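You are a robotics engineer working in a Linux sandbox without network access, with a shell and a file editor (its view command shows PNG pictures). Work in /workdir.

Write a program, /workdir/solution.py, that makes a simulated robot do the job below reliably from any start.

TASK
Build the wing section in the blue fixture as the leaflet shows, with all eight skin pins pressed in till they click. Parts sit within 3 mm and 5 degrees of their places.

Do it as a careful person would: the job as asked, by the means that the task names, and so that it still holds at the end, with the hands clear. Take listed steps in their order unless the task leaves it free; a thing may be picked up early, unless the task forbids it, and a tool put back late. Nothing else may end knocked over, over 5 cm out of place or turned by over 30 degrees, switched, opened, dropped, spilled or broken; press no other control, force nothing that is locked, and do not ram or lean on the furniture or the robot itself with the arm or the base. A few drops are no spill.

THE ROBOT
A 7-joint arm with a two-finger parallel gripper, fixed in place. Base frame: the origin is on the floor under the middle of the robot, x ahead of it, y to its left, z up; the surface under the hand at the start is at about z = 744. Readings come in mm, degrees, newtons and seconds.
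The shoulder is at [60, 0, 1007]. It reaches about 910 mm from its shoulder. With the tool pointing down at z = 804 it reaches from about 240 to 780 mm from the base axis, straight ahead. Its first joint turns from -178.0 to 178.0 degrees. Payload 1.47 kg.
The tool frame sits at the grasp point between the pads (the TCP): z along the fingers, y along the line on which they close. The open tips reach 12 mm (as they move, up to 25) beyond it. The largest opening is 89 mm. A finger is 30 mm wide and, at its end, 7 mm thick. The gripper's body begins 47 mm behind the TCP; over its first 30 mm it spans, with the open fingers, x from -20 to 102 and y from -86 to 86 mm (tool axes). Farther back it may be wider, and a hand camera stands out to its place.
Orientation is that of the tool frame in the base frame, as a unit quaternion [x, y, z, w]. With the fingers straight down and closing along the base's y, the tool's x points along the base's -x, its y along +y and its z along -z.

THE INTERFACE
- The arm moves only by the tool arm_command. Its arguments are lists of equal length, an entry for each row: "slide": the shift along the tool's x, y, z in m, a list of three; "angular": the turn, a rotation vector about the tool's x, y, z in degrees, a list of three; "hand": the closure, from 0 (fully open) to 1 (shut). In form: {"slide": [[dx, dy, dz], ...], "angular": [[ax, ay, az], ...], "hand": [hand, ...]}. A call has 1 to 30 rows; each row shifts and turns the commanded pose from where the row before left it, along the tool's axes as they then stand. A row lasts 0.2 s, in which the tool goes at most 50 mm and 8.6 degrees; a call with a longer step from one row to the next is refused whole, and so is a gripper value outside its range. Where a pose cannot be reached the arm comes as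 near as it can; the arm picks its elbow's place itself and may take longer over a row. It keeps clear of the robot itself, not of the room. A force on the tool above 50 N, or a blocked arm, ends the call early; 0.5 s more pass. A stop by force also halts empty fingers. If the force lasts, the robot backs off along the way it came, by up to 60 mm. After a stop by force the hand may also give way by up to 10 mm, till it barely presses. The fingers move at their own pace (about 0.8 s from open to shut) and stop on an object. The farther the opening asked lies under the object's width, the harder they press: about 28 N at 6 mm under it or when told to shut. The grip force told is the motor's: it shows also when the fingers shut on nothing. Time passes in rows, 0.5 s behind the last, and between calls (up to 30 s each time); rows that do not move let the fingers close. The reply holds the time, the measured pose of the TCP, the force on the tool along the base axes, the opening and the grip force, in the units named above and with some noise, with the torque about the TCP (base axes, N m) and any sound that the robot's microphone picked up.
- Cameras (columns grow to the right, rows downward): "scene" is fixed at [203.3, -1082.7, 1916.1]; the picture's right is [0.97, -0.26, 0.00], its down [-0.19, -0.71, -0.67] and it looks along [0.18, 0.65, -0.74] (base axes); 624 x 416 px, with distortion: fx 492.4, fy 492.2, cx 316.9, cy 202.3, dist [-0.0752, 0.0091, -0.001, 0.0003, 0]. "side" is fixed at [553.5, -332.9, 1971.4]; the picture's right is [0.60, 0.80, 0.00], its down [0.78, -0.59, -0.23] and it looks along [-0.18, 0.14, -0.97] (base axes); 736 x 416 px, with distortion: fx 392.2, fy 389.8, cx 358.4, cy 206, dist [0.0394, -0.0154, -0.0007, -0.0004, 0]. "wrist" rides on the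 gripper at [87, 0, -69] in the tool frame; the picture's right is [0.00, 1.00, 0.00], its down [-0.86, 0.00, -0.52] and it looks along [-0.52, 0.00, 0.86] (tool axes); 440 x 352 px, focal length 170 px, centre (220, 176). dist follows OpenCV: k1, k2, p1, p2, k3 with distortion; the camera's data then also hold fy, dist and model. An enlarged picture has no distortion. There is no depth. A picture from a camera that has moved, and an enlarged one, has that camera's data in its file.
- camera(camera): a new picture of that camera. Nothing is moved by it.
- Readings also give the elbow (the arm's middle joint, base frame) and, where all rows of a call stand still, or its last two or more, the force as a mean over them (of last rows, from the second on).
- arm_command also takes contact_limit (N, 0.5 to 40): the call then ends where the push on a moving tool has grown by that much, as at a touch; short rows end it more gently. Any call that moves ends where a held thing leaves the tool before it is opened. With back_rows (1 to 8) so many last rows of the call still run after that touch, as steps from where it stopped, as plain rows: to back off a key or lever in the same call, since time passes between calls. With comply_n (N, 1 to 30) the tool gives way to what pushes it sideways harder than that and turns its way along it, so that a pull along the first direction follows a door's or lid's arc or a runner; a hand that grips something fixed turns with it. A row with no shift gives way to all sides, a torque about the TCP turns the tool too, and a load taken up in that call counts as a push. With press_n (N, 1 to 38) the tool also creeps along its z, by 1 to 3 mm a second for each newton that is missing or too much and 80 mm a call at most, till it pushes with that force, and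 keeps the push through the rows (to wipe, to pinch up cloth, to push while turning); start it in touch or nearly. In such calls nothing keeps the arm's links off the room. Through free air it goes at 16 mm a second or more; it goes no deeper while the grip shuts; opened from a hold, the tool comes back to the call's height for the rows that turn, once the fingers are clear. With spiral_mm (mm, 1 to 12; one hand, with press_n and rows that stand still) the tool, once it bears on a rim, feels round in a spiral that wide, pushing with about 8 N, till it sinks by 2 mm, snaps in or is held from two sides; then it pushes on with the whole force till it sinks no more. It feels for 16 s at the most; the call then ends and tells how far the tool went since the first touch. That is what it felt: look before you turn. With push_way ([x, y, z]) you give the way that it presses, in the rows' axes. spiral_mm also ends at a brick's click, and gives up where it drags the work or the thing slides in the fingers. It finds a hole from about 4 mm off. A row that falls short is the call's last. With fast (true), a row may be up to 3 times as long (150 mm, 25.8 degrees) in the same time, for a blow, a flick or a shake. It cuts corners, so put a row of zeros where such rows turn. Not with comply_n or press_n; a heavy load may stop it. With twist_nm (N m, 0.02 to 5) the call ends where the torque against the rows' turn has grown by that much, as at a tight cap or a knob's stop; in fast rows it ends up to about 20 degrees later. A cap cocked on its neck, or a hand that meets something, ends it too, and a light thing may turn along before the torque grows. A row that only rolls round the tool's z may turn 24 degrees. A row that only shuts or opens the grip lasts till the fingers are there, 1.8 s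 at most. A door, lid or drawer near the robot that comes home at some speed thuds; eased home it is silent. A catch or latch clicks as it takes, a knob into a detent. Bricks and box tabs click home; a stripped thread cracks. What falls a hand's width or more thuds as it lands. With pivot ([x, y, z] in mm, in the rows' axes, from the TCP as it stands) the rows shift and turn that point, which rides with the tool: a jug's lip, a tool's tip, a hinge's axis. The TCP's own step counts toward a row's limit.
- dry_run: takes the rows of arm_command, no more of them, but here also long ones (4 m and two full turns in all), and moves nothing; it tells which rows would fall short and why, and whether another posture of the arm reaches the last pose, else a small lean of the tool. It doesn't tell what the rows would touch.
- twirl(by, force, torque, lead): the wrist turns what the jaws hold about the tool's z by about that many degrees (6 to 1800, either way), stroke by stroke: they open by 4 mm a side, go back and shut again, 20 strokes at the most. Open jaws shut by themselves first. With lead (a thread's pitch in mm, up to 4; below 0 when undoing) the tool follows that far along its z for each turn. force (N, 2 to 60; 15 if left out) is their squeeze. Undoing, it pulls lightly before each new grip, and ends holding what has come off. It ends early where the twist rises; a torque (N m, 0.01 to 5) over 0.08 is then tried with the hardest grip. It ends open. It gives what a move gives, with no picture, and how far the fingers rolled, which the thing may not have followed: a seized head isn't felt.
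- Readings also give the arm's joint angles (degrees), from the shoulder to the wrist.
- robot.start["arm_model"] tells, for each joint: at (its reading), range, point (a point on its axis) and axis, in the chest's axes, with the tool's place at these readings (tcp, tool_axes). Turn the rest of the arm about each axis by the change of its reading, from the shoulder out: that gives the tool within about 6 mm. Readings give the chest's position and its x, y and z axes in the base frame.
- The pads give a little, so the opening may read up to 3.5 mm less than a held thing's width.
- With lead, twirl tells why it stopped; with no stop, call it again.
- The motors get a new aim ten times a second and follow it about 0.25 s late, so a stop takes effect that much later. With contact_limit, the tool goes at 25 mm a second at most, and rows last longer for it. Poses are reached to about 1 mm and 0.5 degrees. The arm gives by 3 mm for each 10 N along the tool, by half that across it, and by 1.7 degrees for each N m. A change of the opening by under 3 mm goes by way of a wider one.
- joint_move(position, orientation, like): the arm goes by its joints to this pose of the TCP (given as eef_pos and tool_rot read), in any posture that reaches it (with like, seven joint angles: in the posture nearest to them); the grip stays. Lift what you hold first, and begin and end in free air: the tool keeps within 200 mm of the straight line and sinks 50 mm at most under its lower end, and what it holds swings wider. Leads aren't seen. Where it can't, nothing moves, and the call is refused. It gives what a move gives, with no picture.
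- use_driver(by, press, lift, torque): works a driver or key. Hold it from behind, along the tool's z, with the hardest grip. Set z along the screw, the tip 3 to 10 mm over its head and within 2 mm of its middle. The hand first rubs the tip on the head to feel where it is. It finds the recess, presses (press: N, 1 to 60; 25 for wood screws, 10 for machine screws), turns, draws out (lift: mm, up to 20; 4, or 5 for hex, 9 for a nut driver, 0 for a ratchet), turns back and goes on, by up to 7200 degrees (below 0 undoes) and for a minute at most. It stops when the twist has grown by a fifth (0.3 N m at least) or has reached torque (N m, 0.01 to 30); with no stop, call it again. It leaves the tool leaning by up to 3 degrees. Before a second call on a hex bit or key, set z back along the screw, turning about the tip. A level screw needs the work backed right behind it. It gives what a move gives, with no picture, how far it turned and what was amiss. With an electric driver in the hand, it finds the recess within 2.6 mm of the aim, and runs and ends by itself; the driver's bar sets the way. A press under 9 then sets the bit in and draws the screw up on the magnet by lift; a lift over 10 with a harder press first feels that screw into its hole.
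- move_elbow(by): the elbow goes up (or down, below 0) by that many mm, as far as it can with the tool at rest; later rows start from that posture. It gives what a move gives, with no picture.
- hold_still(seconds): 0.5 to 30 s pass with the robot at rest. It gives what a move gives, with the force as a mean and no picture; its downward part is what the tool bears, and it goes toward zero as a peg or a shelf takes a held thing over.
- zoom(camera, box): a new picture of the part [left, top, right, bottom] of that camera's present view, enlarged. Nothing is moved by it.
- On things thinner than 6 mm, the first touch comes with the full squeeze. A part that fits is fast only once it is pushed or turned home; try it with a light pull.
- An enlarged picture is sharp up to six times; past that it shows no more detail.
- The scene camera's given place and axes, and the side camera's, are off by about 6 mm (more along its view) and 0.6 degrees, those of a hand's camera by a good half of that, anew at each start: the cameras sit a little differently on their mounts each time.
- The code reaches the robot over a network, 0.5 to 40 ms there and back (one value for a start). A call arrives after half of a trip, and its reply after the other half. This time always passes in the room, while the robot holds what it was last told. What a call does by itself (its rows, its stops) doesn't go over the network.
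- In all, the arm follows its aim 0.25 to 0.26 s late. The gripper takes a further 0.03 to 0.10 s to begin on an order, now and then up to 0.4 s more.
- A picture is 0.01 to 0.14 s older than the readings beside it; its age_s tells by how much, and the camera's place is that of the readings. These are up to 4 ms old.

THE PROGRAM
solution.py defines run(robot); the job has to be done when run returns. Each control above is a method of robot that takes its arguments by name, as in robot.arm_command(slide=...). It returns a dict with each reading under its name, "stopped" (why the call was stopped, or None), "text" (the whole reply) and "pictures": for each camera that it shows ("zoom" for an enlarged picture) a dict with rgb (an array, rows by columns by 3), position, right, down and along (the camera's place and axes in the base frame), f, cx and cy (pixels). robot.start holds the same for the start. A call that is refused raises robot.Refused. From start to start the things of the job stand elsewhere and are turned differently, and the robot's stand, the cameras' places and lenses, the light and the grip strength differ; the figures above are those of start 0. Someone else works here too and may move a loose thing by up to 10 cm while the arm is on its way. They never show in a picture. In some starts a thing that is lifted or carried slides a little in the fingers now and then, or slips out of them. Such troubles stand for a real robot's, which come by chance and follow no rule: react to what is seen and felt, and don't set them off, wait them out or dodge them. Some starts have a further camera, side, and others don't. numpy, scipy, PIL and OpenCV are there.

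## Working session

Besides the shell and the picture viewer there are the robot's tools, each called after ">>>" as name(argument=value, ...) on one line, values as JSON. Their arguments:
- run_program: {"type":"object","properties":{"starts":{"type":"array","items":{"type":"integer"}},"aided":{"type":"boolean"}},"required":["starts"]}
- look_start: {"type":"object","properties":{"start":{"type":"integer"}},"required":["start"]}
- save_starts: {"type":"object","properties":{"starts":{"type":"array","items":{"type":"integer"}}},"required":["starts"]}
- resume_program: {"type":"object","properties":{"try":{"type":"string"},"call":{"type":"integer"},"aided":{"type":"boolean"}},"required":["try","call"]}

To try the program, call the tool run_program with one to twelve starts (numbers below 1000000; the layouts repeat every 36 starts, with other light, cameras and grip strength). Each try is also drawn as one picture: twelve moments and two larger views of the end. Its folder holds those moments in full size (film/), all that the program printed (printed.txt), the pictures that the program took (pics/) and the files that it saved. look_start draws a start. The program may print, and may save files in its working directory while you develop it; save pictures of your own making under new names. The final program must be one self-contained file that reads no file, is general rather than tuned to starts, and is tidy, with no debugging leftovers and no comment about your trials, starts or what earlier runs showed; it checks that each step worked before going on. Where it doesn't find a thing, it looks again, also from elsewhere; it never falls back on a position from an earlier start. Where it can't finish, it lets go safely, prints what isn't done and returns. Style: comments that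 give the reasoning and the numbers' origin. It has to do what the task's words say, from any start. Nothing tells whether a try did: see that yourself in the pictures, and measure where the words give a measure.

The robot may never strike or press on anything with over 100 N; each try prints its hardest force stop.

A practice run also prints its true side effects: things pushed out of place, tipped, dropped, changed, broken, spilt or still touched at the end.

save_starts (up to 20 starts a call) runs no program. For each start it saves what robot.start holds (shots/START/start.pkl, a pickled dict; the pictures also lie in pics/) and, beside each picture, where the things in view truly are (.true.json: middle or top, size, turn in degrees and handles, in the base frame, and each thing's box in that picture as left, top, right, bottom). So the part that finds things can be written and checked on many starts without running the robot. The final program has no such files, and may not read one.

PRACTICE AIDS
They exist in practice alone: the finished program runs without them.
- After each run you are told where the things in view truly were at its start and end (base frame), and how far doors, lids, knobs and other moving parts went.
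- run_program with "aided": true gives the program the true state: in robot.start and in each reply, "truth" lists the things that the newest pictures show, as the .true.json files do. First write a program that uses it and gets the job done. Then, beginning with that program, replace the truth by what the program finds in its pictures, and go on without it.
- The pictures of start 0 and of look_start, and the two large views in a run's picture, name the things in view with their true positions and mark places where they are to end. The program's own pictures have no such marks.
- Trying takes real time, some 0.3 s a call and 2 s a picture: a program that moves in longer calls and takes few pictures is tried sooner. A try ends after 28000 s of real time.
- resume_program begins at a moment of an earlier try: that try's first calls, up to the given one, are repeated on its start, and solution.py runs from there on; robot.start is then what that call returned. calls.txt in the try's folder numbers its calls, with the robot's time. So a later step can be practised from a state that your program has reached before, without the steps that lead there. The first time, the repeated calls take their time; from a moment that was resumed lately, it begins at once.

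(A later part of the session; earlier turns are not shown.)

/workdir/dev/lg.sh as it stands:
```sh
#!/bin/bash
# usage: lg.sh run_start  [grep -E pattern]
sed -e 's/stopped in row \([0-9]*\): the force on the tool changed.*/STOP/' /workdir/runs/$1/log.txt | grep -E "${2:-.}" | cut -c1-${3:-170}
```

>>> run_program(starts=[17,41,48,49,55,80,112,144,146,152,157,158], aided=true)

```text
start 17: the program ran to its end; ended at 661 s after 419 calls; force stops 0; side effects: none; picture: runs/017_start17/film.png
truly, at the start (base frame, mm): wing rib middle [223.0, 559.0, 773.0], turned -45.0 degrees; wing rib middle [247.0, 535.0, 773.0], turned -45.0 degrees; wing rib middle [271.0, 511.0, 773.0], turned -45.0 degrees; wing rib middle [295.0, 487.0, 773.0], turned -45.0 degrees; wing rib middle [319.0, 463.0, 773.0], turned -45.0 degrees; wing spar middle [604.0, 193.0, 758.0], turned 43.0 degrees; stringer middle [114.0, 706.0, 746.0], turned 34.0 degrees; wing spar middle [622.0, 156.0, 758.0], turned 45.0 degrees; stringer middle [202.0, 620.0, 746.0], turned 33.0 degrees; skin panel middle [711.0, 101.0, 754.0], turned -139.0 degrees; skin pin middle [690.0, -91.0, 771.0], turned 45.0 degrees; skin pin middle [716.0, -65.0, 771.0], turned 45.0 degrees; skin pin middle [741.0, -40.0, 771.0], turned 45.0 degrees; skin pin middle [767.0, -14.0, 771.0], turned 45.0 degrees; skin pin middle [792.0, 11.0, 771.0], turned 45.0 degrees; skin pin middle [817.0, 37.0, 771.0], turned 45.0 degrees
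truly, at the end (base frame, mm): wing rib middle [397.0, 398.0, 777.0], turned -45.0 degrees; wing rib middle [431.0, 364.0, 777.0], turned -45.0 degrees; wing rib middle [465.0, 330.0, 777.0], turned -45.0 degrees; wing rib middle [499.0, 296.0, 777.0], turned -45.0 degrees; wing rib middle [533.0, 262.0, 777.0], turned -45.0 degrees; wing spar middle [498.0, 364.0, 784.0], turned -45.0 degrees; stringer middle [442.0, 308.0, 796.0], turned 135.0 degrees; wing spar middle [413.0, 279.0, 784.0], turned -45.0 degrees; stringer middle [470.0, 336.0, 796.0], turned -45.0 degrees; skin panel middle [456.0, 321.0, 817.0], turned 135.0 degrees; skin pin middle [482.0, 381.0, 817.0], turned 90.0 degrees; skin pin middle [362.0, 330.0, 817.0], turned 25.0 degrees; skin pin middle [448.0, 415.0, 817.0], turned 61.0 degrees; skin pin middle [396.0, 296.0, 817.0], turned 46.0 degrees; skin pin middle [515.0, 347.0, 817.0], turned 90.0 degrees; skin pin middle [431.0, 263.0, 817.0], turned 90.0 degrees
The wing section is built and all eight pins are home.

start 41: the program ran to its end; ended at 814 s after 515 calls; force stops 0; side effects: none; picture: runs/017_start41/film.png
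truly, at the start (base frame, mm): wing rib middle [552.0, 388.0, 773.0], turned -90.0 degrees; wing rib middle [552.0, 354.0, 773.0], turned -90.0 degrees; wing rib middle [552.0, 320.0, 773.0], turned -90.0 degrees; wing rib middle [552.0, 286.0, 773.0], turned -90.0 degrees; wing rib middle [552.0, 252.0, 773.0], turned -90.0 degrees; wing spar middle [570.0, -141.0, 758.0], turned 0.0 degrees; stringer middle [548.0, 421.0, 746.0], turned 2.0 degrees; wing spar middle [494.0, -191.0, 758.0], turned -174.0 degrees; stringer middle [688.0, 507.0, 746.0], turned 176.0 degrees; skin panel middle [523.0, -304.0, 754.0], turned -1.0 degrees; skin pin middle [424.0, -402.0, 771.0], turned 0.0 degrees; skin pin middle [460.0, -402.0, 771.0], turned 0.0 degrees; skin pin middle [496.0, -402.0, 771.0], turned 0.0 degrees; skin pin middle [532.0, -402.0, 771.0], turned 0.0 degrees; skin pin middle [568.0, -402.0, 771.0], turned 0.0 degrees; skin pin middle [604.0, -402.0, 771.0], turned 0.0 degrees
truly, at the end (base frame, mm): wing rib middle [562.0, 151.0, 777.0], turned -90.0 degrees; wing rib middle [562.0, 103.0, 777.0], turned -90.0 degrees; wing rib middle [562.0, 55.0, 777.0], turned -90.0 degrees; wing rib middle [562.0, 7.0, 777.0], turned -90.0 degrees; wing rib middle [562.0, -41.0, 777.0], turned -90.0 degrees; wing spar middle [490.0, 55.0, 784.0], turned 90.0 degrees; stringer middle [530.0, 55.0, 796.0], turned 90.0 degrees; wing spar middle [610.0, 55.0, 784.0], turned -90.0 degrees; stringer middle [570.0, 56.0, 796.0], turned 90.0 degrees; skin panel middle [550.0, 55.0, 817.0], turned 90.0 degrees; skin pin middle [610.0, 79.0, 817.0], turned 45.0 degrees; skin pin middle [610.0, 127.0, 817.0], turned 45.0 degrees; skin pin middle [490.0, 127.0, 817.0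], turned 45.0 degrees; skin pin middle [490.0, 79.0, 816.0], turned 45.0 degrees; skin pin middle [610.0, 31.0, 817.0], turned 45.0 degrees; skin pin middle [490.0, 31.0, 816.0], turned 45.0 degrees
Trying again: the rib won't go into its place
The wing section is built and all eight pins are home.

start 48: the program ran to its end; ended at 817 s after 495 calls; force stops 0; side effects: none; picture: runs/017_start48/film.png
truly, at the start (base frame, mm): wing rib middle [116.0, 594.0, 773.0], turned -45.0 degrees; wing rib middle [140.0, 570.0, 773.0], turned -45.0 degrees; wing rib middle [165.0, 546.0, 773.0], turned -45.0 degrees; wing rib middle [189.0, 522.0, 773.0], turned -45.0 degrees; wing rib middle [213.0, 498.0, 773.0], turned -45.0 degrees; wing spar middle [497.0, 253.0, 758.0], turned 37.0 degrees; stringer middle [91.0, 645.0, 746.0], turned 50.0 degrees; wing spar middle [489.0, 173.0, 758.0], turned 43.0 degrees; stringer middle [-5.0, 668.0, 746.0], turned -152.0 degrees; skin panel middle [627.0, 123.0, 754.0], turned 47.0 degrees; skin pin middle [584.0, -55.0, 771.0], turned 45.0 degrees; skin pin middle [610.0, -30.0, 771.0], turned 45.0 degrees; skin pin middle [635.0, -4.0, 771.0], turned 45.0 degrees; skin pin middle [660.0, 21.0, 771.0], turned 45.0 degrees; skin pin middle [686.0, 47.0, 771.0], turned 45.0 degrees; skin pin middle [711.0, 72.0, 771.0], turned 45.0 degrees
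truly, at the end (base frame, mm): wing rib middle [291.0, 434.0, 777.0], turned -45.0 degrees; wing rib middle [325.0, 400.0, 777.0], turned -45.0 degrees; wing rib middle [359.0, 366.0, 777.0], turned -45.0 degrees; wing rib middle [393.0, 332.0, 777.0], turned -45.0 degrees; wing rib middle [427.0, 298.0, 777.0], turned -45.0 degrees; wing spar middle [393.0, 400.0, 784.0], turned 135.0 degrees; stringer middle [365.0, 371.0, 796.0], turned 135.0 degrees; wing spar middle [308.0, 315.0, 784.0], turned 135.0 degrees; stringer middle [336.0, 343.0, 796.0], turned -45.0 degrees; skin panel middle [350.0, 357.0, 817.0], turned 135.0 degrees; skin pin middle [444.0, 349.0, 817.0], turned 90.0 degrees; skin pin middle [325.0, 298.0, 817.0], turned 45.0 degrees; skin pin middle [410.0, 383.0, 817.0], turned 46.0 degrees; skin pin middle [291.0, 332.0, 817.0], turned 45.0 degrees; skin pin middle [376.0, 416.0, 817.0], turned 60.0 degrees; skin pin middle [257.0, 366.0, 817.0], turned 45.0 degrees
Trying again: the pin slipped out of the fingers
The wing section is built and all eight pins are home.

start 49: the program ran to its end; ended at 974 s after 583 calls; force stops 0; side effects: none; picture: runs/017_start49/film.png
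truly, at the start (base frame, mm): wing rib middle [502.0, 438.0, 773.0], turned -90.0 degrees; wing rib middle [502.0, 404.0, 773.0], turned -90.0 degrees; wing rib middle [502.0, 370.0, 773.0], turned -90.0 degrees; wing rib middle [502.0, 336.0, 773.0], turned -90.0 degrees; wing rib middle [502.0, 302.0, 773.0], turned -90.0 degrees; wing spar middle [560.0, -74.0, 758.0], turned 12.0 degrees; stringer middle [486.0, 484.0, 746.0], turned 0.0 degrees; wing spar middle [500.0, -129.0, 758.0], turned 0.0 degrees; stringer middle [438.0, 565.0, 746.0], turned 154.0 degrees; skin panel middle [522.0, -239.0, 754.0], turned 4.0 degrees; skin pin middle [374.0, -352.0, 771.0], turned 0.0 degrees; skin pin middle [410.0, -352.0, 771.0], turned 0.0 degrees; skin pin middle [446.0, -352.0, 771.0], turned 0.0 degrees; skin pin middle [482.0, -352.0, 771.0], turned 0.0 degrees; skin pin middle [518.0, -352.0, 771.0], turned 0.0 degrees; skin pin middle [554.0, -352.0, 771.0], turned 0.0 degrees
truly, at the end (base frame, mm): wing rib middle [513.0, 201.0, 777.0], turned -90.0 degrees; wing rib middle [513.0, 153.0, 777.0], turned -90.0 degrees; wing rib middle [513.0, 105.0, 777.0], turned -90.0 degrees; wing rib middle [512.0, 57.0, 777.0], turned -90.0 degrees; wing rib middle [512.0, 9.0, 777.0], turned -90.0 degrees; wing spar middle [440.0, 104.0, 784.0], turned 90.0 degrees; stringer middle [520.0, 105.0, 796.0], turned 90.0 degrees; wing spar middle [560.0, 105.0, 784.0], turned 90.0 degrees; stringer middle [480.0, 104.0, 796.0], turned -90.0 degrees; skin panel middle [500.0, 105.0, 817.0], turned 90.0 degrees; skin pin middle [560.0, 129.0, 817.0], turned 45.0 degrees; skin pin middle [560.0, 177.0, 817.0], turned 62.0 degrees; skin pin middle [440.0, 176.0, 817.0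], turned 90.0 degrees; skin pin middle [440.0, 128.0, 817.0], turned 45.0 degrees; skin pin middle [560.0, 81.0, 818.0], turned 45.0 degrees; skin pin middle [440.0, 80.0, 817.0], turned 45.0 degrees
Trying again: stopped on the way: the held thing left the tool; the commanded pose is now the measured one
Trying again: the skin slipped out of the fingers
Trying again: the skin slipped out of the fingers
Trying again: the pin slipped out of the fingers
The wing section is built and all eight pins are home.

start 55: the program ran to its end; ended at 802 s after 491 calls; force stops 0; side effects: none; picture: runs/017_start55/film.png
truly, at the start (base frame, mm): wing rib middle [452.0, 388.0, 773.0], turned -90.0 degrees; wing rib middle [452.0, 354.0, 773.0], turned -90.0 degrees; wing rib middle [452.0, 320.0, 773.0], turned -90.0 degrees; wing rib middle [452.0, 286.0, 773.0], turned -90.0 degrees; wing rib middle [454.0, 252.0, 773.0], turned -90.0 degrees; wing spar middle [509.0, -113.0, 758.0], turned 3.0 degrees; stringer middle [506.0, 425.0, 746.0], turned 0.0 degrees; wing spar middle [472.0, -166.0, 758.0], turned -3.0 degrees; stringer middle [462.0, 525.0, 746.0], turned -7.0 degrees; skin panel middle [432.0, -289.0, 754.0], turned -5.0 degrees; skin pin middle [324.0, -402.0, 771.0], turned 0.0 degrees; skin pin middle [360.0, -402.0, 771.0], turned 0.0 degrees; skin pin middle [396.0, -402.0, 771.0], turned 0.0 degrees; skin pin middle [432.0, -402.0, 771.0], turned 0.0 degrees; skin pin middle [468.0, -402.0, 771.0], turned 0.0 degrees; skin pin middle [504.0, -402.0, 771.0], turned 0.0 degrees
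truly, at the end (base frame, mm): wing rib middle [462.0, 151.0, 777.0], turned -90.0 degrees; wing rib middle [462.0, 103.0, 777.0], turned -90.0 degrees; wing rib middle [462.0, 55.0, 777.0], turned -90.0 degrees; wing rib middle [462.0, 7.0, 777.0], turned -90.0 degrees; wing rib middle [462.0, -41.0, 777.0], turned -90.0 degrees; wing spar middle [390.0, 55.0, 784.0], turned 90.0 degrees; stringer middle [470.0, 55.0, 796.0], turned -90.0 degrees; wing spar middle [510.0, 55.0, 784.0], turned 90.0 degrees; stringer middle [430.0, 55.0, 796.0], turned 90.0 degrees; skin panel middle [450.0, 55.0, 817.0], turned 90.0 degrees; skin pin middle [390.0, -17.0, 817.0], turned 45.0 degrees; skin pin middle [510.0, -17.0, 817.0], turned 45.0 degrees; skin pin middle [510.0, 31.0, 817.0], turned 94.0 degrees; skin pin middle [390.0, 127.0, 817.0], turned 45.0 degrees; skin pin middle [510.0, 127.0, 817.0], turned 45.0 degrees; skin pin middle [510.0, 79.0, 817.0], turned 45.0 degrees
Trying again: the fingers shut to 0.0 mm, not on the stringer
Trying again: stopped on the way: stopped in row 8: the held thing left the tool; the commanded pose is now the measured one
The wing section is built and all eight pins are home.

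start 80: the program ran to its end; ended at 693 s after 433 calls; force stops 0; side effects: none; picture: runs/017_start80/film.png
truly, at the start (base frame, mm): wing rib middle [402.0, 288.0, 773.0], turned -90.0 degrees; wing rib middle [402.0, 254.0, 773.0], turned -90.0 degrees; wing rib middle [402.0, 220.0, 773.0], turned -90.0 degrees; wing rib middle [402.0, 186.0, 773.0], turned -90.0 degrees; wing rib middle [402.0, 152.0, 773.0], turned -90.0 degrees; wing spar middle [444.0, -225.0, 758.0], turned -4.0 degrees; stringer middle [577.0, 332.0, 746.0], turned -3.0 degrees; wing spar middle [719.0, -468.0, 758.0], turned -88.0 degrees; stringer middle [391.0, 445.0, 746.0], turned 13.0 degrees; skin panel middle [389.0, -353.0, 754.0], turned -5.0 degrees; skin pin middle [274.0, -502.0, 771.0], turned 0.0 degrees; skin pin middle [310.0, -502.0, 771.0], turned 0.0 degrees; skin pin middle [346.0, -502.0, 771.0], turned 0.0 degrees; skin pin middle [382.0, -502.0, 771.0], turned 0.0 degrees; skin pin middle [418.0, -502.0, 771.0], turned 0.0 degrees; skin pin middle [454.0, -502.0, 771.0], turned 0.0 degrees
truly, at the end (base frame, mm): wing rib middle [412.0, 51.0, 777.0], turned -90.0 degrees; wing rib middle [412.0, 3.0, 777.0], turned -90.0 degrees; wing rib middle [412.0, -45.0, 777.0], turned -90.0 degrees; wing rib middle [412.0, -93.0, 777.0], turned -90.0 degrees; wing rib middle [412.0, -141.0, 777.0], turned -90.0 degrees; wing spar middle [460.0, -45.0, 784.0], turned -90.0 degrees; stringer middle [420.0, -45.0, 796.0], turned -90.0 degrees; wing spar middle [340.0, -45.0, 784.0], turned 90.0 degrees; stringer middle [380.0, -45.0, 796.0], turned -90.0 degrees; skin panel middle [400.0, -45.0, 817.0], turned -90.0 degrees; skin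 pin middle [340.0, -117.0, 817.0], turned 0.0 degrees; skin pin middle [460.0, -117.0, 817.0], turned 45.0 degrees; skin pin middle [340.0, -69.0, 817.0], turned 45.0 degrees; skin pin middle [460.0, -69.0, 817.0], turned 45.0 degrees; skin pin middle [340.0, -21.0, 817.0], turned 45.0 degrees; skin pin middle [460.0, -21.0, 817.0], turned 45.0 degrees
Trying again: the rib slipped out of the fingers
The wing section is built and all eight pins are home.

start 112: the program ran to its end; ended at 895 s after 549 calls; force stops 0; side effects: none; picture: runs/017_start112/film.png
truly, at the start (base frame, mm): wing rib middle [116.0, 665.0, 773.0], turned -45.0 degrees; wing rib middle [140.0, 641.0, 773.0], turned -45.0 degrees; wing rib middle [165.0, 617.0, 773.0], turned -45.0 degrees; wing rib middle [189.0, 593.0, 773.0], turned -45.0 degrees; wing rib middle [213.0, 569.0, 773.0], turned -45.0 degrees; wing spar middle [494.0, 324.0, 758.0], turned 42.0 degrees; stringer middle [-2.0, 748.0, 746.0], turned -129.0 degrees; wing spar middle [484.0, 235.0, 758.0], turned 38.0 degrees; stringer middle [37.0, 685.0, 746.0], turned 32.0 degrees; skin panel middle [578.0, 159.0, 754.0], turned 47.0 degrees; skin pin middle [584.0, 15.0, 771.0], turned 45.0 degrees; skin pin middle [610.0, 41.0, 771.0], turned 45.0 degrees; skin pin middle [635.0, 66.0, 771.0], turned 45.0 degrees; skin pin middle [660.0, 92.0, 771.0], turned 45.0 degrees; skin pin middle [686.0, 117.0, 771.0], turned 45.0 degrees; skin pin middle [711.0, 143.0, 771.0], turned 45.0 degrees
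truly, at the end (base frame, mm): wing rib middle [291.0, 504.0, 777.0], turned -45.0 degrees; wing rib middle [325.0, 471.0, 777.0], turned -45.0 degrees; wing rib middle [359.0, 437.0, 777.0], turned -45.0 degrees; wing rib middle [393.0, 403.0, 777.0], turned -45.0 degrees; wing rib middle [427.0, 369.0, 777.0], turned -45.0 degrees; wing spar middle [308.0, 385.0, 784.0], turned 135.0 degrees; stringer middle [336.0, 414.0, 796.0], turned 135.0 degrees; wing spar middle [393.0, 470.0, 784.0], turned 135.0 degrees; stringer middle [365.0, 442.0, 796.0], turned 135.0 degrees; skin panel middle [350.0, 427.0, 817.0], turned 135.0 degrees; skin pin middle [325.0, 368.0, 817.0], turned 90.0 degrees; skin pin middle [410.0, 453.0, 817.0], turned 58.0 degrees; skin pin middle [291.0, 402.0, 817.0], turned 47.0 degrees; skin pin middle [376.0, 487.0, 817.0], turned 45.0 degrees; skin pin middle [257.0, 436.0, 817.0], turned 45.0 degrees; skin pin middle [342.0, 521.0, 817.0], turned 45.0 degrees
Trying again: the spar does not sit in its place
Trying again: the skin slipped out of the fingers
Trying again: the fingers shut to 0.1 mm, not on the skin
The wing section is built and all eight pins are home.

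start 144: the program ran to its end; ended at 796 s after 487 calls; force stops 0; side effects: none; picture: runs/017_start144/film.png
truly, at the start (base frame, mm): wing rib middle [402.0, 238.0, 773.0], turned -90.0 degrees; wing rib middle [402.0, 204.0, 773.0], turned -90.0 degrees; wing rib middle [402.0, 170.0, 773.0], turned -90.0 degrees; wing rib middle [402.0, 136.0, 773.0], turned -90.0 degrees; wing rib middle [402.0, 102.0, 773.0], turned -90.0 degrees; wing spar middle [416.0, -267.0, 758.0], turned -4.0 degrees; stringer middle [349.0, 287.0, 746.0], turned 4.0 degrees; wing spar middle [413.0, -314.0, 758.0], turned 0.0 degrees; stringer middle [516.0, 391.0, 746.0], turned 27.0 degrees; skin panel middle [615.0, -452.0, 754.0], turned 1.0 degrees; skin pin middle [274.0, -552.0, 771.0], turned 0.0 degrees; skin pin middle [310.0, -552.0, 771.0], turned 0.0 degrees; skin pin middle [346.0, -552.0, 771.0], turned 0.0 degrees; skin pin middle [382.0, -552.0, 771.0], turned 0.0 degrees; skin pin middle [418.0, -552.0, 771.0], turned 0.0 degrees; skin pin middle [454.0, -552.0, 771.0], turned 0.0 degrees
truly, at the end (base frame, mm): wing rib middle [412.0, -47.0, 777.0], turned -90.0 degrees; wing rib middle [412.0, -95.0, 777.0], turned -90.0 degrees; wing rib middle [412.0, -143.0, 777.0], turned -90.0 degrees; wing rib middle [413.0, -191.0, 777.0], turned -90.0 degrees; wing rib middle [413.0, 1.0, 777.0], turned -90.0 degrees; wing spar middle [340.0, -95.0, 784.0], turned -90.0 degrees; stringer middle [380.0, -96.0, 796.0], turned -90.0 degrees; wing spar middle [460.0, -95.0, 784.0], turned -90.0 degrees; stringer middle [420.0, -95.0, 796.0], turned -90.0 degrees; skin panel middle [400.0, -95.0, 817.0], turned -90.0 degrees; skin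 pin middle [340.0, -120.0, 817.0], turned 46.0 degrees; skin pin middle [460.0, -119.0, 817.0], turned 45.0 degrees; skin pin middle [340.0, -71.0, 817.0], turned 45.0 degrees; skin pin middle [460.0, -71.0, 817.0], turned 45.0 degrees; skin pin middle [340.0, -23.0, 817.0], turned 45.0 degrees; skin pin middle [460.0, -23.0, 817.0], turned 45.0 degrees
Trying again: stopped on the way: the held thing left the tool; the commanded pose is now the measured one
Trying again: the rib slipped out of the fingers
The wing section is built and all eight pins are home.

start 146: the program ran to its end; ended at 651 s after 411 calls; force stops 0; side effects: none; picture: runs/017_start146/film.png
truly, at the start (base frame, mm): wing rib middle [452.0, 388.0, 773.0], turned -90.0 degrees; wing rib middle [452.0, 354.0, 773.0], turned -90.0 degrees; wing rib middle [452.0, 320.0, 773.0], turned -90.0 degrees; wing rib middle [452.0, 286.0, 773.0], turned -90.0 degrees; wing rib middle [452.0, 252.0, 773.0], turned -90.0 degrees; wing spar middle [396.0, -119.0, 758.0], turned -4.0 degrees; stringer middle [469.0, 547.0, 746.0], turned 162.0 degrees; wing spar middle [434.0, -170.0, 758.0], turned 2.0 degrees; stringer middle [535.0, 447.0, 746.0], turned -8.0 degrees; skin panel middle [440.0, -278.0, 754.0], turned -1.0 degrees; skin pin middle [324.0, -402.0, 771.0], turned 0.0 degrees; skin pin middle [360.0, -402.0, 771.0], turned 0.0 degrees; skin pin middle [396.0, -402.0, 771.0], turned 0.0 degrees; skin pin middle [432.0, -402.0, 771.0], turned 0.0 degrees; skin pin middle [468.0, -402.0, 771.0], turned 0.0 degrees; skin pin middle [504.0, -402.0, 771.0], turned 0.0 degrees
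truly, at the end (base frame, mm): wing rib middle [463.0, 151.0, 777.0], turned -90.0 degrees; wing rib middle [463.0, 103.0, 777.0], turned -90.0 degrees; wing rib middle [462.0, 55.0, 777.0], turned -90.0 degrees; wing rib middle [462.0, 7.0, 777.0], turned -90.0 degrees; wing rib middle [463.0, -41.0, 777.0], turned -90.0 degrees; wing spar middle [390.0, 55.0, 784.0], turned -90.0 degrees; stringer middle [430.0, 55.0, 796.0], turned -90.0 degrees; wing spar middle [510.0, 54.0, 784.0], turned 90.0 degrees; stringer middle [470.0, 55.0, 796.0], turned 90.0 degrees; skin panel middle [450.0, 55.0, 817.0], turned 90.0 degrees; skin pin middle [390.0, -17.0, 817.0], turned 45.0 degrees; skin pin middle [510.0, -18.0, 817.0], turned 45.0 degrees; skin pin middle [510.0, 30.0, 817.0], turned 45.0 degrees; skin pin middle [390.0, 127.0, 817.0], turned 45.0 degrees; skin pin middle [510.0, 126.0, 817.0], turned 45.0 degrees; skin pin middle [510.0, 78.0, 817.0], turned 45.0 degrees
The wing section is built and all eight pins are home.

start 152: the program ran to its end; ended at 919 s after 549 calls; force stops 0; side effects: none; picture: runs/017_start152/film.png
truly, at the start (base frame, mm): wing rib middle [402.0, 288.0, 773.0], turned -90.0 degrees; wing rib middle [402.0, 254.0, 773.0], turned -90.0 degrees; wing rib middle [402.0, 220.0, 773.0], turned -90.0 degrees; wing rib middle [402.0, 186.0, 773.0], turned -90.0 degrees; wing rib middle [402.0, 152.0, 773.0], turned -90.0 degrees; wing spar middle [444.0, -225.0, 758.0], turned -4.0 degrees; stringer middle [577.0, 332.0, 746.0], turned -3.0 degrees; wing spar middle [719.0, -468.0, 758.0], turned -88.0 degrees; stringer middle [391.0, 445.0, 746.0], turned 13.0 degrees; skin panel middle [389.0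, -353.0, 754.0], turned -5.0 degrees; skin pin middle [274.0, -502.0, 771.0], turned 0.0 degrees; skin pin middle [310.0, -502.0, 771.0], turned 0.0 degrees; skin pin middle [346.0, -502.0, 771.0], turned 0.0 degrees; skin pin middle [382.0, -502.0, 771.0], turned 0.0 degrees; skin pin middle [418.0, -502.0, 771.0], turned 0.0 degrees; skin pin middle [454.0, -502.0, 771.0], turned 0.0 degrees
truly, at the end (base frame, mm): wing rib middle [412.0, 51.0, 777.0], turned -90.0 degrees; wing rib middle [412.0, 3.0, 777.0], turned -90.0 degrees; wing rib middle [412.0, -45.0, 777.0], turned -90.0 degrees; wing rib middle [412.0, -93.0, 777.0], turned -90.0 degrees; wing rib middle [412.0, -141.0, 777.0], turned -90.0 degrees; wing spar middle [460.0, -45.0, 784.0], turned -90.0 degrees; stringer middle [420.0, -45.0, 796.0], turned -90.0 degrees; wing spar middle [340.0, -45.0, 784.0], turned 90.0 degrees; stringer middle [380.0, -44.0, 796.0], turned -90.0 degrees; skin panel middle [400.0, -45.0, 817.0], turned -90.0 degrees; skin pin middle [340.0, -117.0, 817.0], turned 0.0 degrees; skin pin middle [460.0, -117.0, 817.0], turned 45.0 degrees; skin pin middle [340.0, -69.0, 817.0], turned 45.0 degrees; skin pin middle [460.0, -69.0, 817.0], turned 45.0 degrees; skin pin middle [340.0, -21.0, 817.0], turned 133.0 degrees; skin pin middle [460.0, -21.0, 817.0], turned 45.0 degrees
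Trying again: stopped on the way: the held thing left the tool; the commanded pose is now the measured one
Trying again: stopped on the way: the held thing left the tool; the commanded pose is now the measured one
The wing section is built and all eight pins are home.

start 157: the program ran to its end; ended at 886 s after 531 calls; force stops 0; side effects: none; picture: runs/017_start157/film.png
truly, at the start (base frame, mm): wing rib middle [502.0, 438.0, 773.0], turned -90.0 degrees; wing rib middle [502.0, 404.0, 773.0], turned -90.0 degrees; wing rib middle [502.0, 370.0, 773.0], turned -90.0 degrees; wing rib middle [502.0, 336.0, 773.0], turned -90.0 degrees; wing rib middle [502.0, 302.0, 773.0], turned -90.0 degrees; wing spar middle [560.0, -74.0, 758.0], turned 12.0 degrees; stringer middle [486.0, 484.0, 746.0], turned 0.0 degrees; wing spar middle [500.0, -129.0, 758.0], turned 0.0 degrees; stringer middle [438.0, 565.0, 746.0], turned 154.0 degrees; skin panel middle [522.0, -239.0, 754.0], turned 4.0 degrees; skin pin middle [374.0, -352.0, 771.0], turned 0.0 degrees; skin pin middle [410.0, -352.0, 771.0], turned 0.0 degrees; skin pin middle [446.0, -352.0, 771.0], turned 0.0 degrees; skin pin middle [482.0, -352.0, 771.0], turned 0.0 degrees; skin pin middle [518.0, -352.0, 771.0], turned 0.0 degrees; skin pin middle [554.0, -352.0, 771.0], turned 0.0 degrees
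truly, at the end (base frame, mm): wing rib middle [512.0, 201.0, 777.0], turned -90.0 degrees; wing rib middle [512.0, 153.0, 777.0], turned -90.0 degrees; wing rib middle [512.0, 105.0, 777.0], turned -90.0 degrees; wing rib middle [512.0, 57.0, 777.0], turned -90.0 degrees; wing rib middle [512.0, 9.0, 777.0], turned -90.0 degrees; wing spar middle [440.0, 105.0, 784.0], turned 90.0 degrees; stringer middle [520.0, 105.0, 796.0], turned 90.0 degrees; wing spar middle [560.0, 105.0, 784.0], turned 90.0 degrees; stringer middle [480.0, 104.0, 796.0], turned -90.0 degrees; skin panel middle [500.0, 105.0, 817.0], turned 90.0 degrees; skin pin middle [560.0, 129.0, 817.0], turned 45.0 degrees; skin pin middle [560.0, 177.0, 817.0], turned 45.0 degrees; skin pin middle [440.0, 177.0, 817.0], turned 90.0 degrees; skin pin middle [440.0, 129.0, 817.0], turned 45.0 degrees; skin pin middle [560.0, 81.0, 817.0], turned 45.0 degrees; skin pin middle [440.0, 81.0, 817.0], turned 75.0 degrees
Trying again: stopped on the way: the held thing left the tool; the commanded pose is now the measured one
Trying again: the pin slipped out of the fingers
The wing section is built and all eight pins are home.

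start 158: the program ran to its end; ended at 649 s after 406 calls; force stops 0; side effects: none; picture: runs/017_start158/film.png
truly, at the start (base frame, mm): wing rib middle [185.0, 593.0, 773.0], turned -45.0 degrees; wing rib middle [211.0, 570.0, 773.0], turned -45.0 degrees; wing rib middle [235.0, 546.0, 773.0], turned -45.0 degrees; wing rib middle [259.0, 522.0, 773.0], turned -45.0 degrees; wing rib middle [283.0, 498.0, 773.0], turned -45.0 degrees; wing spar middle [524.0, 224.0, 758.0], turned -141.0 degrees; stringer middle [130.0, 613.0, 746.0], turned 49.0 degrees; wing spar middle [600.0, 226.0, 758.0], turned 43.0 degrees; stringer middle [111.0, 700.0, 746.0], turned 63.0 degrees; skin panel middle [673.0, 120.0, 754.0], turned 52.0 degrees; skin pin middle [655.0, -55.0, 771.0], turned 45.0 degrees; skin pin middle [680.0, -30.0, 771.0], turned 45.0 degrees; skin pin middle [706.0, -4.0, 771.0], turned 45.0 degrees; skin pin middle [731.0, 21.0, 771.0], turned 45.0 degrees; skin pin middle [757.0, 47.0, 771.0], turned 45.0 degrees; skin pin middle [782.0, 72.0, 771.0], turned 45.0 degrees
truly, at the end (base frame, mm): wing rib middle [362.0, 434.0, 777.0], turned -45.0 degrees; wing rib middle [395.0, 400.0, 777.0], turned -45.0 degrees; wing rib middle [429.0, 366.0, 777.0], turned -45.0 degrees; wing rib middle [463.0, 332.0, 777.0], turned -45.0 degrees; wing rib middle [497.0, 298.0, 777.0], turned -45.0 degrees; wing spar middle [378.0, 315.0, 784.0], turned -45.0 degrees; stringer middle [435.0, 371.0, 796.0], turned -45.0 degrees; wing spar middle [463.0, 400.0, 784.0], turned -45.0 degrees; stringer middle [406.0, 343.0, 796.0], turned 135.0 degrees; skin panel middle [421.0, 357.0, 817.0], turned -45.0 degrees; skin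 pin middle [361.0, 332.0, 817.0], turned 90.0 degrees; skin pin middle [446.0, 417.0, 817.0], turned 58.0 degrees; skin pin middle [327.0, 365.0, 816.0], turned 45.0 degrees; skin pin middle [412.0, 451.0, 817.0], turned 45.0 degrees; skin pin middle [480.0, 383.0, 817.0], turned 90.0 degrees; skin pin middle [395.0, 298.0, 817.0], turned 90.0 degrees
The wing section is built and all eight pins are home.
```

```bash
cd /workdir; for s in 41 49 55 112; do echo == $s; dev/lg.sh 017_start$s "SETBACK|hunt|ASIDE|STAND|press|route|REFUSED" 130; done; echo; dev/lg.sh 017_start49 "seated pin|heard|push " 110 | tail -32
```

```text
== 41
229.2 SETBACK the rib won't go into its place
280.5 hunt rib -9.27 333.11 -4.08 0. 0. 1  0.85
417.6 ASIDE stringer -3. 366. -6  grip -112. 0. 21  z 0. -0. -1  w 12 roll 0 slant 0 open 26 cost 2.47 drag 12. 392. -6  
471.8 hunt stringer 12.97 391.63 -6. 0. -0. 1  0.89
== 49
306.5 SETBACK stopped on the way: the held thing left the tool; the commanded pose is now the measured one
345.3 hunt stringer -32.38 400.16 -6. -0. -0. 1  0.89
399.6 SETBACK the skin slipped out of the fingers
434.6 hunt skin 22.71 -344.07 -12. -0. -0. 1  0.97
452.4 SETBACK the skin slipped out of the fingers
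488.0 hunt skin 21.91 -344.36 -12. 0. 0. 1  0.94
543.6 SETBACK the pin slipped out of the fingers
583.9 hunt pin -31.33 -196.09 -6.05 -0.69 0.73 0. 0.78
583.9 ASIDE pin -31. -196. -6  grip -20. -0. 2  z 1. 0. -0  w 12 roll 0 slant 0 open 17 cost 5.05 carry -52. -187. -6  
661.2 hunt pin -55.21 -192.4 -6.05 0.8 -0.6 -0. 0.77
== 55
272.8 SETBACK the fingers shut to 0.0 mm, not on the stringer
309.0 hunt stringer 65.3 428.49 -6. 0. 0. 1  0.91
571.6 SETBACK stopped on the way: stopped in row 8: the held thing left the tool; the commanded pose is now the measured one
612.7 hunt pin -39.28 -391.67 -6.05 0.02 1. 0. 0.76
665.9 press 0.68 -0.08 -0.02 -0. 0.11 0.01 -0.9 0.6 0.9 True
== 112
267.7 press 0.39 0.12 1.44 -0.11 0.04 -0.2 -0.7 0.9 0.5 True
276.6 press 0.33 0.47 1.11 0.11 -0.04 -0.03 0.1 -1.1 0.9 True
285.4 press 0.6 0.24 1.65 0.04 0.11 -0.13 0. 0.1 0.3 True
294.5 press 0.27 0.09 1.25 -0.11 0.04 -0.2 0.6 -0.2 1. True
296.0 SETBACK the spar does not sit in its place
328.6 hunt spar -64.23 -0.25 14.35 0.09 0.09 0.99 0.83
499.4 SETBACK the skin slipped out of the fingers
534.2 hunt skin -27.68 -351.25 -12. -0. -0. 1  0.96
551.9 SETBACK the fingers shut to 0.1 mm, not on the skin
583.6 hunt skin -70.87 -324.02 -12. 0. -0. 1  0.96

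743.9 seated pin 0.12 -0.12 -0.54 0.8 0.48 0. 0.79
770.7  TEXT 'heard: snap' 
770.7 push 0.5 0.19 -1.37 -0.33 -0.13 -0.16 -3.4 -0.1 9. False
777.2 seated pin 0.14 0.16 -0.48 0.01 0.47 -0. 0.79
804.9  TEXT 'heard: snap' 
804.9 push 0.34 -0.05 -0.08 -0.23 -0.06 0.07 -0.6 -0.1 1. True
806.4 push 0.34 0.09 -0.08 -0.23 -0.06 0.07 1.1 0.3 0.7 True
812.6 seated pin 0.32 -0.1 0.59 0.16 0.71 0. 0.81
840.2 push 0.24 0.01 1.07 -0.02 0.09 -0.04 -1.4 -0.5 -5. True
841.8  TEXT 'heard: snap' 
841.8 push 0.88 -0.12 0.57 0.14 0.09 0.18 -6.7 -0.1 8.7 False
848.1 seated pin 0.1 0.35 -0.31 0.28 0.52 -0. 0.78
873.5  TEXT 'heard: snap' 
873.5 push 0.43 -0.25 -0.01 0.03 -0.16 0.07 -0.9 -0.2 0.3 True
875.0 push 0.35 -0.18 -0.01 0.03 -0.16 0.07 -0.7 -0.3 -0.8 True
881.2 seated pin -0.1 -0.1 -0.03 0.86 1.3 0. 0.81
904.9  TEXT 'heard: snap' 
904.9 push 0.28 0.22 -0.58 -0.16 -0.23 -0.04 -1.3 -0.5 -0.3 True
906.5 push 0.21 0.15 -0.58 -0.16 -0.23 -0.04 -1.4 0.6 0. True
912.8 seated pin 0.08 0.1 -0.69 0.64 0.88 -0. 0.77
936.8  TEXT 'heard: snap' 
936.8 push -0.25 -0.23 0.25 0.11 -0.02 -0.05 -1. 0.7 0.4 True
938.2 push -0.19 -0.16 0.15 0.11 -0.02 0.07 0. 0.5 0.1 True
944.5 seated pin -0.17 -0.15 0.22 0.61 0.43 0. 0.81
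948.0 seated pin 0.07 0.18 -0.16 0.17 -0.16 0. 0.81
951.6 seated pin -0.42 0.02 -0.12 0.58 0.29 -0. 0.81
955.1 seated pin -0.08 0.25 -0.3 0.03 0.29 -0. 0.83
958.2 seated pin -0.2 -0.33 0.29 0.24 0.52 -0. 0.80
961.0 seated pin -0.08 0.37 0.33 0.16 0.37 -0. 0.81
964.5 seated pin -0.34 -0.43 -0.01 0.84 1. 0. 0.82
967.0 seated pin -0.68 -0.05 -1.06 0.6 0.82 0. 0.80
969.7 seated pin -0.31 -0.27 -0.04 0.54 0.39 0. 0.82
```

```bash
cd /workdir; dev/lg.sh 017_start41 "." 130 | awk '$1>118 && $1<330' | grep -v "blob\|flat\|STOP" | head -70; echo; dev/lg.sh 017_start112 "." 130 | awk '$1>236 && $1<385' | grep -v "blob\|flat\|STOP"
```

```text
121.0 seated rib 0.24 -0.24 0.21 0.06 0.03 0.07 0.92
121.0  truth-est 0.86 0.03 -0.16 -90.00 0
121.0 plan rib -10. 265. -4  grip 25. 0. 49  z 0. -0. -1  w 6 roll 0 slant 0 open 20 cost 0.17
125.9 hover rib -0.05 -0.08 0.02 0.07 -0. 0.01 0.96
125.9  truth-est 1.32 -0.16 -0.1 -90.00 0
131.2 grasped 6.20 -1.1 -0.1 0.1 -0.11 -0. 0.18 -0. -0.04 -0. 
131.2 hold 1.35 0.1 -0.94 -0.06 0.25 0.11 0.83
131.2  truth-est 1.29 -0.19 -0.59 -90.00 0
136.2 hold 1.64 0.08 -1.3 0.01 0.57 0.07 0.82
136.2  truth-est -1.55 0.55 -1.7 -90.00 0
141.4 hold -0.02 0.1 -0.57 0.06 0.56 -0.05 0.88
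141.4  truth-est -1.24 0.24 -2.15 -90.00 0
141.4 in 0, 0 2.89 -0.38 2.19 0.01 -1.09 -0.04 short 0 3.4 -0.4 -1. True
149.8 seated rib -0.24 0.01 0.51 0.14 0.05 0.03 0.90
149.8  truth-est 1.34 -0.17 -0.46 -90.00 0
149.8 plan rib -10. 299. -4  grip 25. 0. 49  z 0. -0. -1  w 6 roll 0 slant 0 open 20 cost 0.19
155.1 hover rib 0.3 -0.23 0.02 0.08 0. -0.12 0.96
155.1  truth-est 0.98 0.03 -0.14 -90.00 0
160.1 grasped 5.80 0.8 0.3 0.9 -0.25 0. 0.81 -0. -0.15 -0. 
160.1 hold 0.5 0.17 -0.08 0.09 -0.2 -0. 0.84
160.1  truth-est 0.06 0.36 -0.69 -90.00 0
165.5 hold 1.17 0.19 -1.2 -0.02 0.82 0.03 0.84
165.5  truth-est -0.79 0.37 -1.81 -90.00 0
170.5 hold 1.53 0.06 -1.31 0.01 0.72 0.08 0.87
170.5  truth-est -2.28 -0.03 -2.69 -90.00 0
170.5 in 0, 0 3.63 0.04 2.67 0.19 -1.15 -0.13 short 0 2.2 -0.1 1.2 True
178.5 seated rib -0.05 -0.36 -0.29 0.09 0.04 0.07 0.93
178.5  truth-est 1.17 0.16 0.34 -90.00 0
178.5 plan rib -10. 333. -4  grip 25. 0. 49  z 0. -0. -1  w 6 roll 0 slant 0 open 20 cost 0.20
182.9 hover rib -0.01 -0.15 0.01 0.06 0. 0.01 0.94
182.9  truth-est 1.31 -0.09 -0.15 -90.00 0
188.1 grasped 5.90 -0.5 -0.3 -0.1 0.48 -0. -0.27 0. -0.27 -0. 
188.1 hold 1.09 0.18 -0.72 -0. -0.02 0.08 0.82
188.1  truth-est 0.22 -0.18 -0.7 -90.00 0
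193.2 hold 2.6 0.21 -2.09 -0.02 1.08 0.1 0.84
193.2  truth-est -1.98 0.28 -2.24 -90.00 0
197.8 hold 1.73 0.06 -1.33 0.05 -0.48 0.03 0.85
197.8  truth-est -4. -0.09 -3.36 -90.00 3
197.8 in 0, 0 1.9 -0.21 9.51 0.03 0.76 -0.12 short 0 0.6 -0.4 0. True
200.1 hold -0.51 0.01 -0.09 0.06 -0.58 -0.01 0.85
200.1  truth-est -2.81 0.16 -3.68 -90.00 3
203.8 hold -1.21 -0.13 1.22 0.08 -1.43 -0.05 0.86
203.8  truth-est -1.54 0.01 -2.6 -90.00 3
203.8 in 0, 0 -0.77 -0.24 8.96 0.06 1.52 -0.06 short 0 -0.4 0.1 -0.1 True
206.0 hold 1.5 0.14 -1.08 0.03 0.88 0.04 0.86
206.0  truth-est -3.58 0.11 -3.53 -90.00 3
209.4 hold -0.27 -0.11 0.1 0.11 -0.56 -0.02 0.87
209.4  truth-est -2.91 -0.29 -3.43 -90.00 3
209.4 in 1.5, 0 1.68 -0.14 9.72 0.09 0.74 -0.2 short 0 0. -0.3 0.5 True
211.7 hold -0.47 0.12 0.16 -0.02 -0.42 0.01 0.85
211.7  truth-est -2.48 -0.15 -3.07 -90.00 3
215.3 hold 0.29 -0.04 -0.07 0.01 -0.96 -0.05 0.86
215.3  truth-est -3.21 0.58 -3.45 -90.00 3
215.3 in -1.5, 0 -0.64 -0.83 9.61 0.08 0.97 -0.16 short 0 0.1 0.8 0.4 True
217.7 hold 2.4 0.09 -0.77 0.05 -1.16 -0.02 0.84
217.7  truth-est -5.42 0.38 -4.34 -90.00 3
221.1 hold -1.36 -0.04 0.77 0.01 -0.76 -0.03 0.86
221.1  truth-est -4.26 0.12 -3.69 -90.00 0
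221.1 in 0, 1.5 -0.72 1.73 15.83 0.24 0.25 0.13 short 0 -0.3 -0.3 0.2 True
223.1 hold 0.57 0.04 -0.34 0. 0.33 -0. 0.84
223.1  truth-est -4.47 0.2 -4.43 -90.00 0
226.9 hold -0.66 -0.12 -0.6 0.07 -0.1 0.06 0.83
226.9  truth-est -3.42 0.79 -4.14 -90.00 3
226.9 in 0, -1.5 0.56 -0.78 10.19 0.21 0.37 -0.04 short 0 0.9 0.3 -0.7 True
229.2 hold -1.74 -0.15 1.18 0.06 -0.92 0.03 0.87
229.2  truth-est -1.87 0.33 -2.86 -90.00 3
229.2 SETBACK the rib won't go into its place
234.1 hold -2.71 -0.22 2.09 0.14 -1.5 -0.05 0.91
234.1  truth-est 0.41 0.43 -0.67 -90.00 2
239.8 hold -0.35 0.01 0.26 -0.06 -0.21 0.1 0.85

237.8 hover spar 0.15 -0.01 0.09 0. -0.01 -0.06 0.99
237.8  truth-est -0.52 -0.08 0.03 42.00 0
243.3 grasped 13.90 1.1 -0.9 0.5 -0.17 0. -0.18 -0. -0.1 0. 
243.3 hold -0.11 -0.58 0.11 -0.05 0.03 -0.1 0.98
243.3  truth-est -0.51 -0.33 0.12 42.00 0
249.5 hold -0.11 0.03 1.24 0. 2.02 0.07 0.96
249.5  truth-est -0.36 0.31 0.35 135.00 2
255.0  scanned 0.27 -0.02 0.89 -0. 0.87 0.01 0.95 1.00
255.0 hold -0.03 -0.09 -0.17 -0.01 0.19 -0.02 1.00
255.0  truth-est 0.18 -0.25 -0.25 135.00 0
255.0 in 0, 0 0.19 0.42 0.55 0.01 -0.08 -0.01 short 0 -0.8 0.3 -2.7 True
262.4 seated spar 0.3 -0.09 2.02 -0.39 -0.3 0.2 0.95
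262.4  truth-est -0.23 -0.18 -1.43 135.00 0
267.7 press 0.39 0.12 1.44 -0.11 0.04 -0.2 -0.7 0.9 0.5 True
270.9 seated spar 0.41 0.18 1.83 -0.57 -0.51 0.26 0.94
270.9  truth-est -0.28 -0.51 -1.24 135.00 0
276.6 press 0.33 0.47 1.11 0.11 -0.04 -0.03 0.1 -1.1 0.9 True
279.9 seated spar 0.49 -0.02 2.1 -0.42 -0.4 0.28 0.94
279.9  truth-est -0.39 -0.26 -1.51 135.00 0
285.4 press 0.6 0.24 1.65 0.04 0.11 -0.13 0. 0.1 0.3 True
288.9 seated spar 0.01 0.07 1.9 -0.5 -0.4 0.25 0.93
288.9  truth-est 0.09 -0.38 -1.31 135.00 0
294.5 press 0.27 0.09 1.25 -0.11 0.04 -0.2 0.6 -0.2 1. True
296.0 SETBACK the spar does not sit in its place
306.9  scanned -8.51 -0.8 -3.08 0.01 0.01 0.29 0.56 0.62
306.9  scanned -5.1 1.06 -2.28 -0. -0.01 -2.38 0.57 0.64
328.6  scanned 0.34 0.41 -3.03 -0. -0.01 0.09 0.57 0.64
328.6 hunt spar -64.23 -0.25 14.35 0.09 0.09 0.99 0.83
328.6  truth-est 0.23 -1.91 0.66 135.00 0
328.6 plan spar -64. -0. 14  grip 24. 0. 44  z 0. -0. -1  w 14 roll 0 slant 8 open 24 cost 3.10
360.2 hover spar 0.17 0.32 0.09 -0.04 -0.02 -0.08 0.91
360.2  truth-est 0.06 -2.24 0.57 135.00 0
365.4 grasped 14.80 0.4 -0.2 -0.4 -0.24 0. 0.54 0. 0. -0. 
365.4  scanned 0.06 0. 0.9 -0. 0.66 -0.01 0.92 0.96
365.4 hold 0.15 -1.03 -0.6 -0.04 0.06 -0.09 0.96
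365.4  truth-est -1.08 -1.12 -0.32 135.00 3
369.9  scanned -0.01 -0. 0.01 0. -0.03 0.01 0.90 0.93
369.9 hold -0.03 0.28 0.53 0.02 0.69 0.02 0.93
369.9  truth-est -0.78 -0.48 0.26 135.00 1
374.8  scanned 0.09 -0. 0.53 -0. 0.61 0. 0.94 1.00
374.8 hold 0.02 0.11 -0.17 0.01 0.61 -0.04 1.00
374.8  truth-est -0.77 -0.44 -0.19 135.00 1
374.8 in 0, 0 0.75 0.88 15.94 -0.08 -0.63 -0.1 short 0 -0.4 0.3 -3. True
377.7 hold -0.04 -0.04 0.01 0. 0.03 0.02 0.98
377.7  truth-est -0.6 0.07 0.45 135.00 1
382.2  scanned 0.08 0.01 0.82 -0. 0.72 -0.01 0.93 1.00
382.2 hold -0.05 0.02 0. 0. 0.16 -0. 1.00
382.2  truth-est -0.81 -0.34 -0.05 135.00 1
382.2 in 0, 0 0.83 0.34 16.41 -0.08 -0.21 -0.11 short 0 -0.3 -0.9 -1.9 True
```

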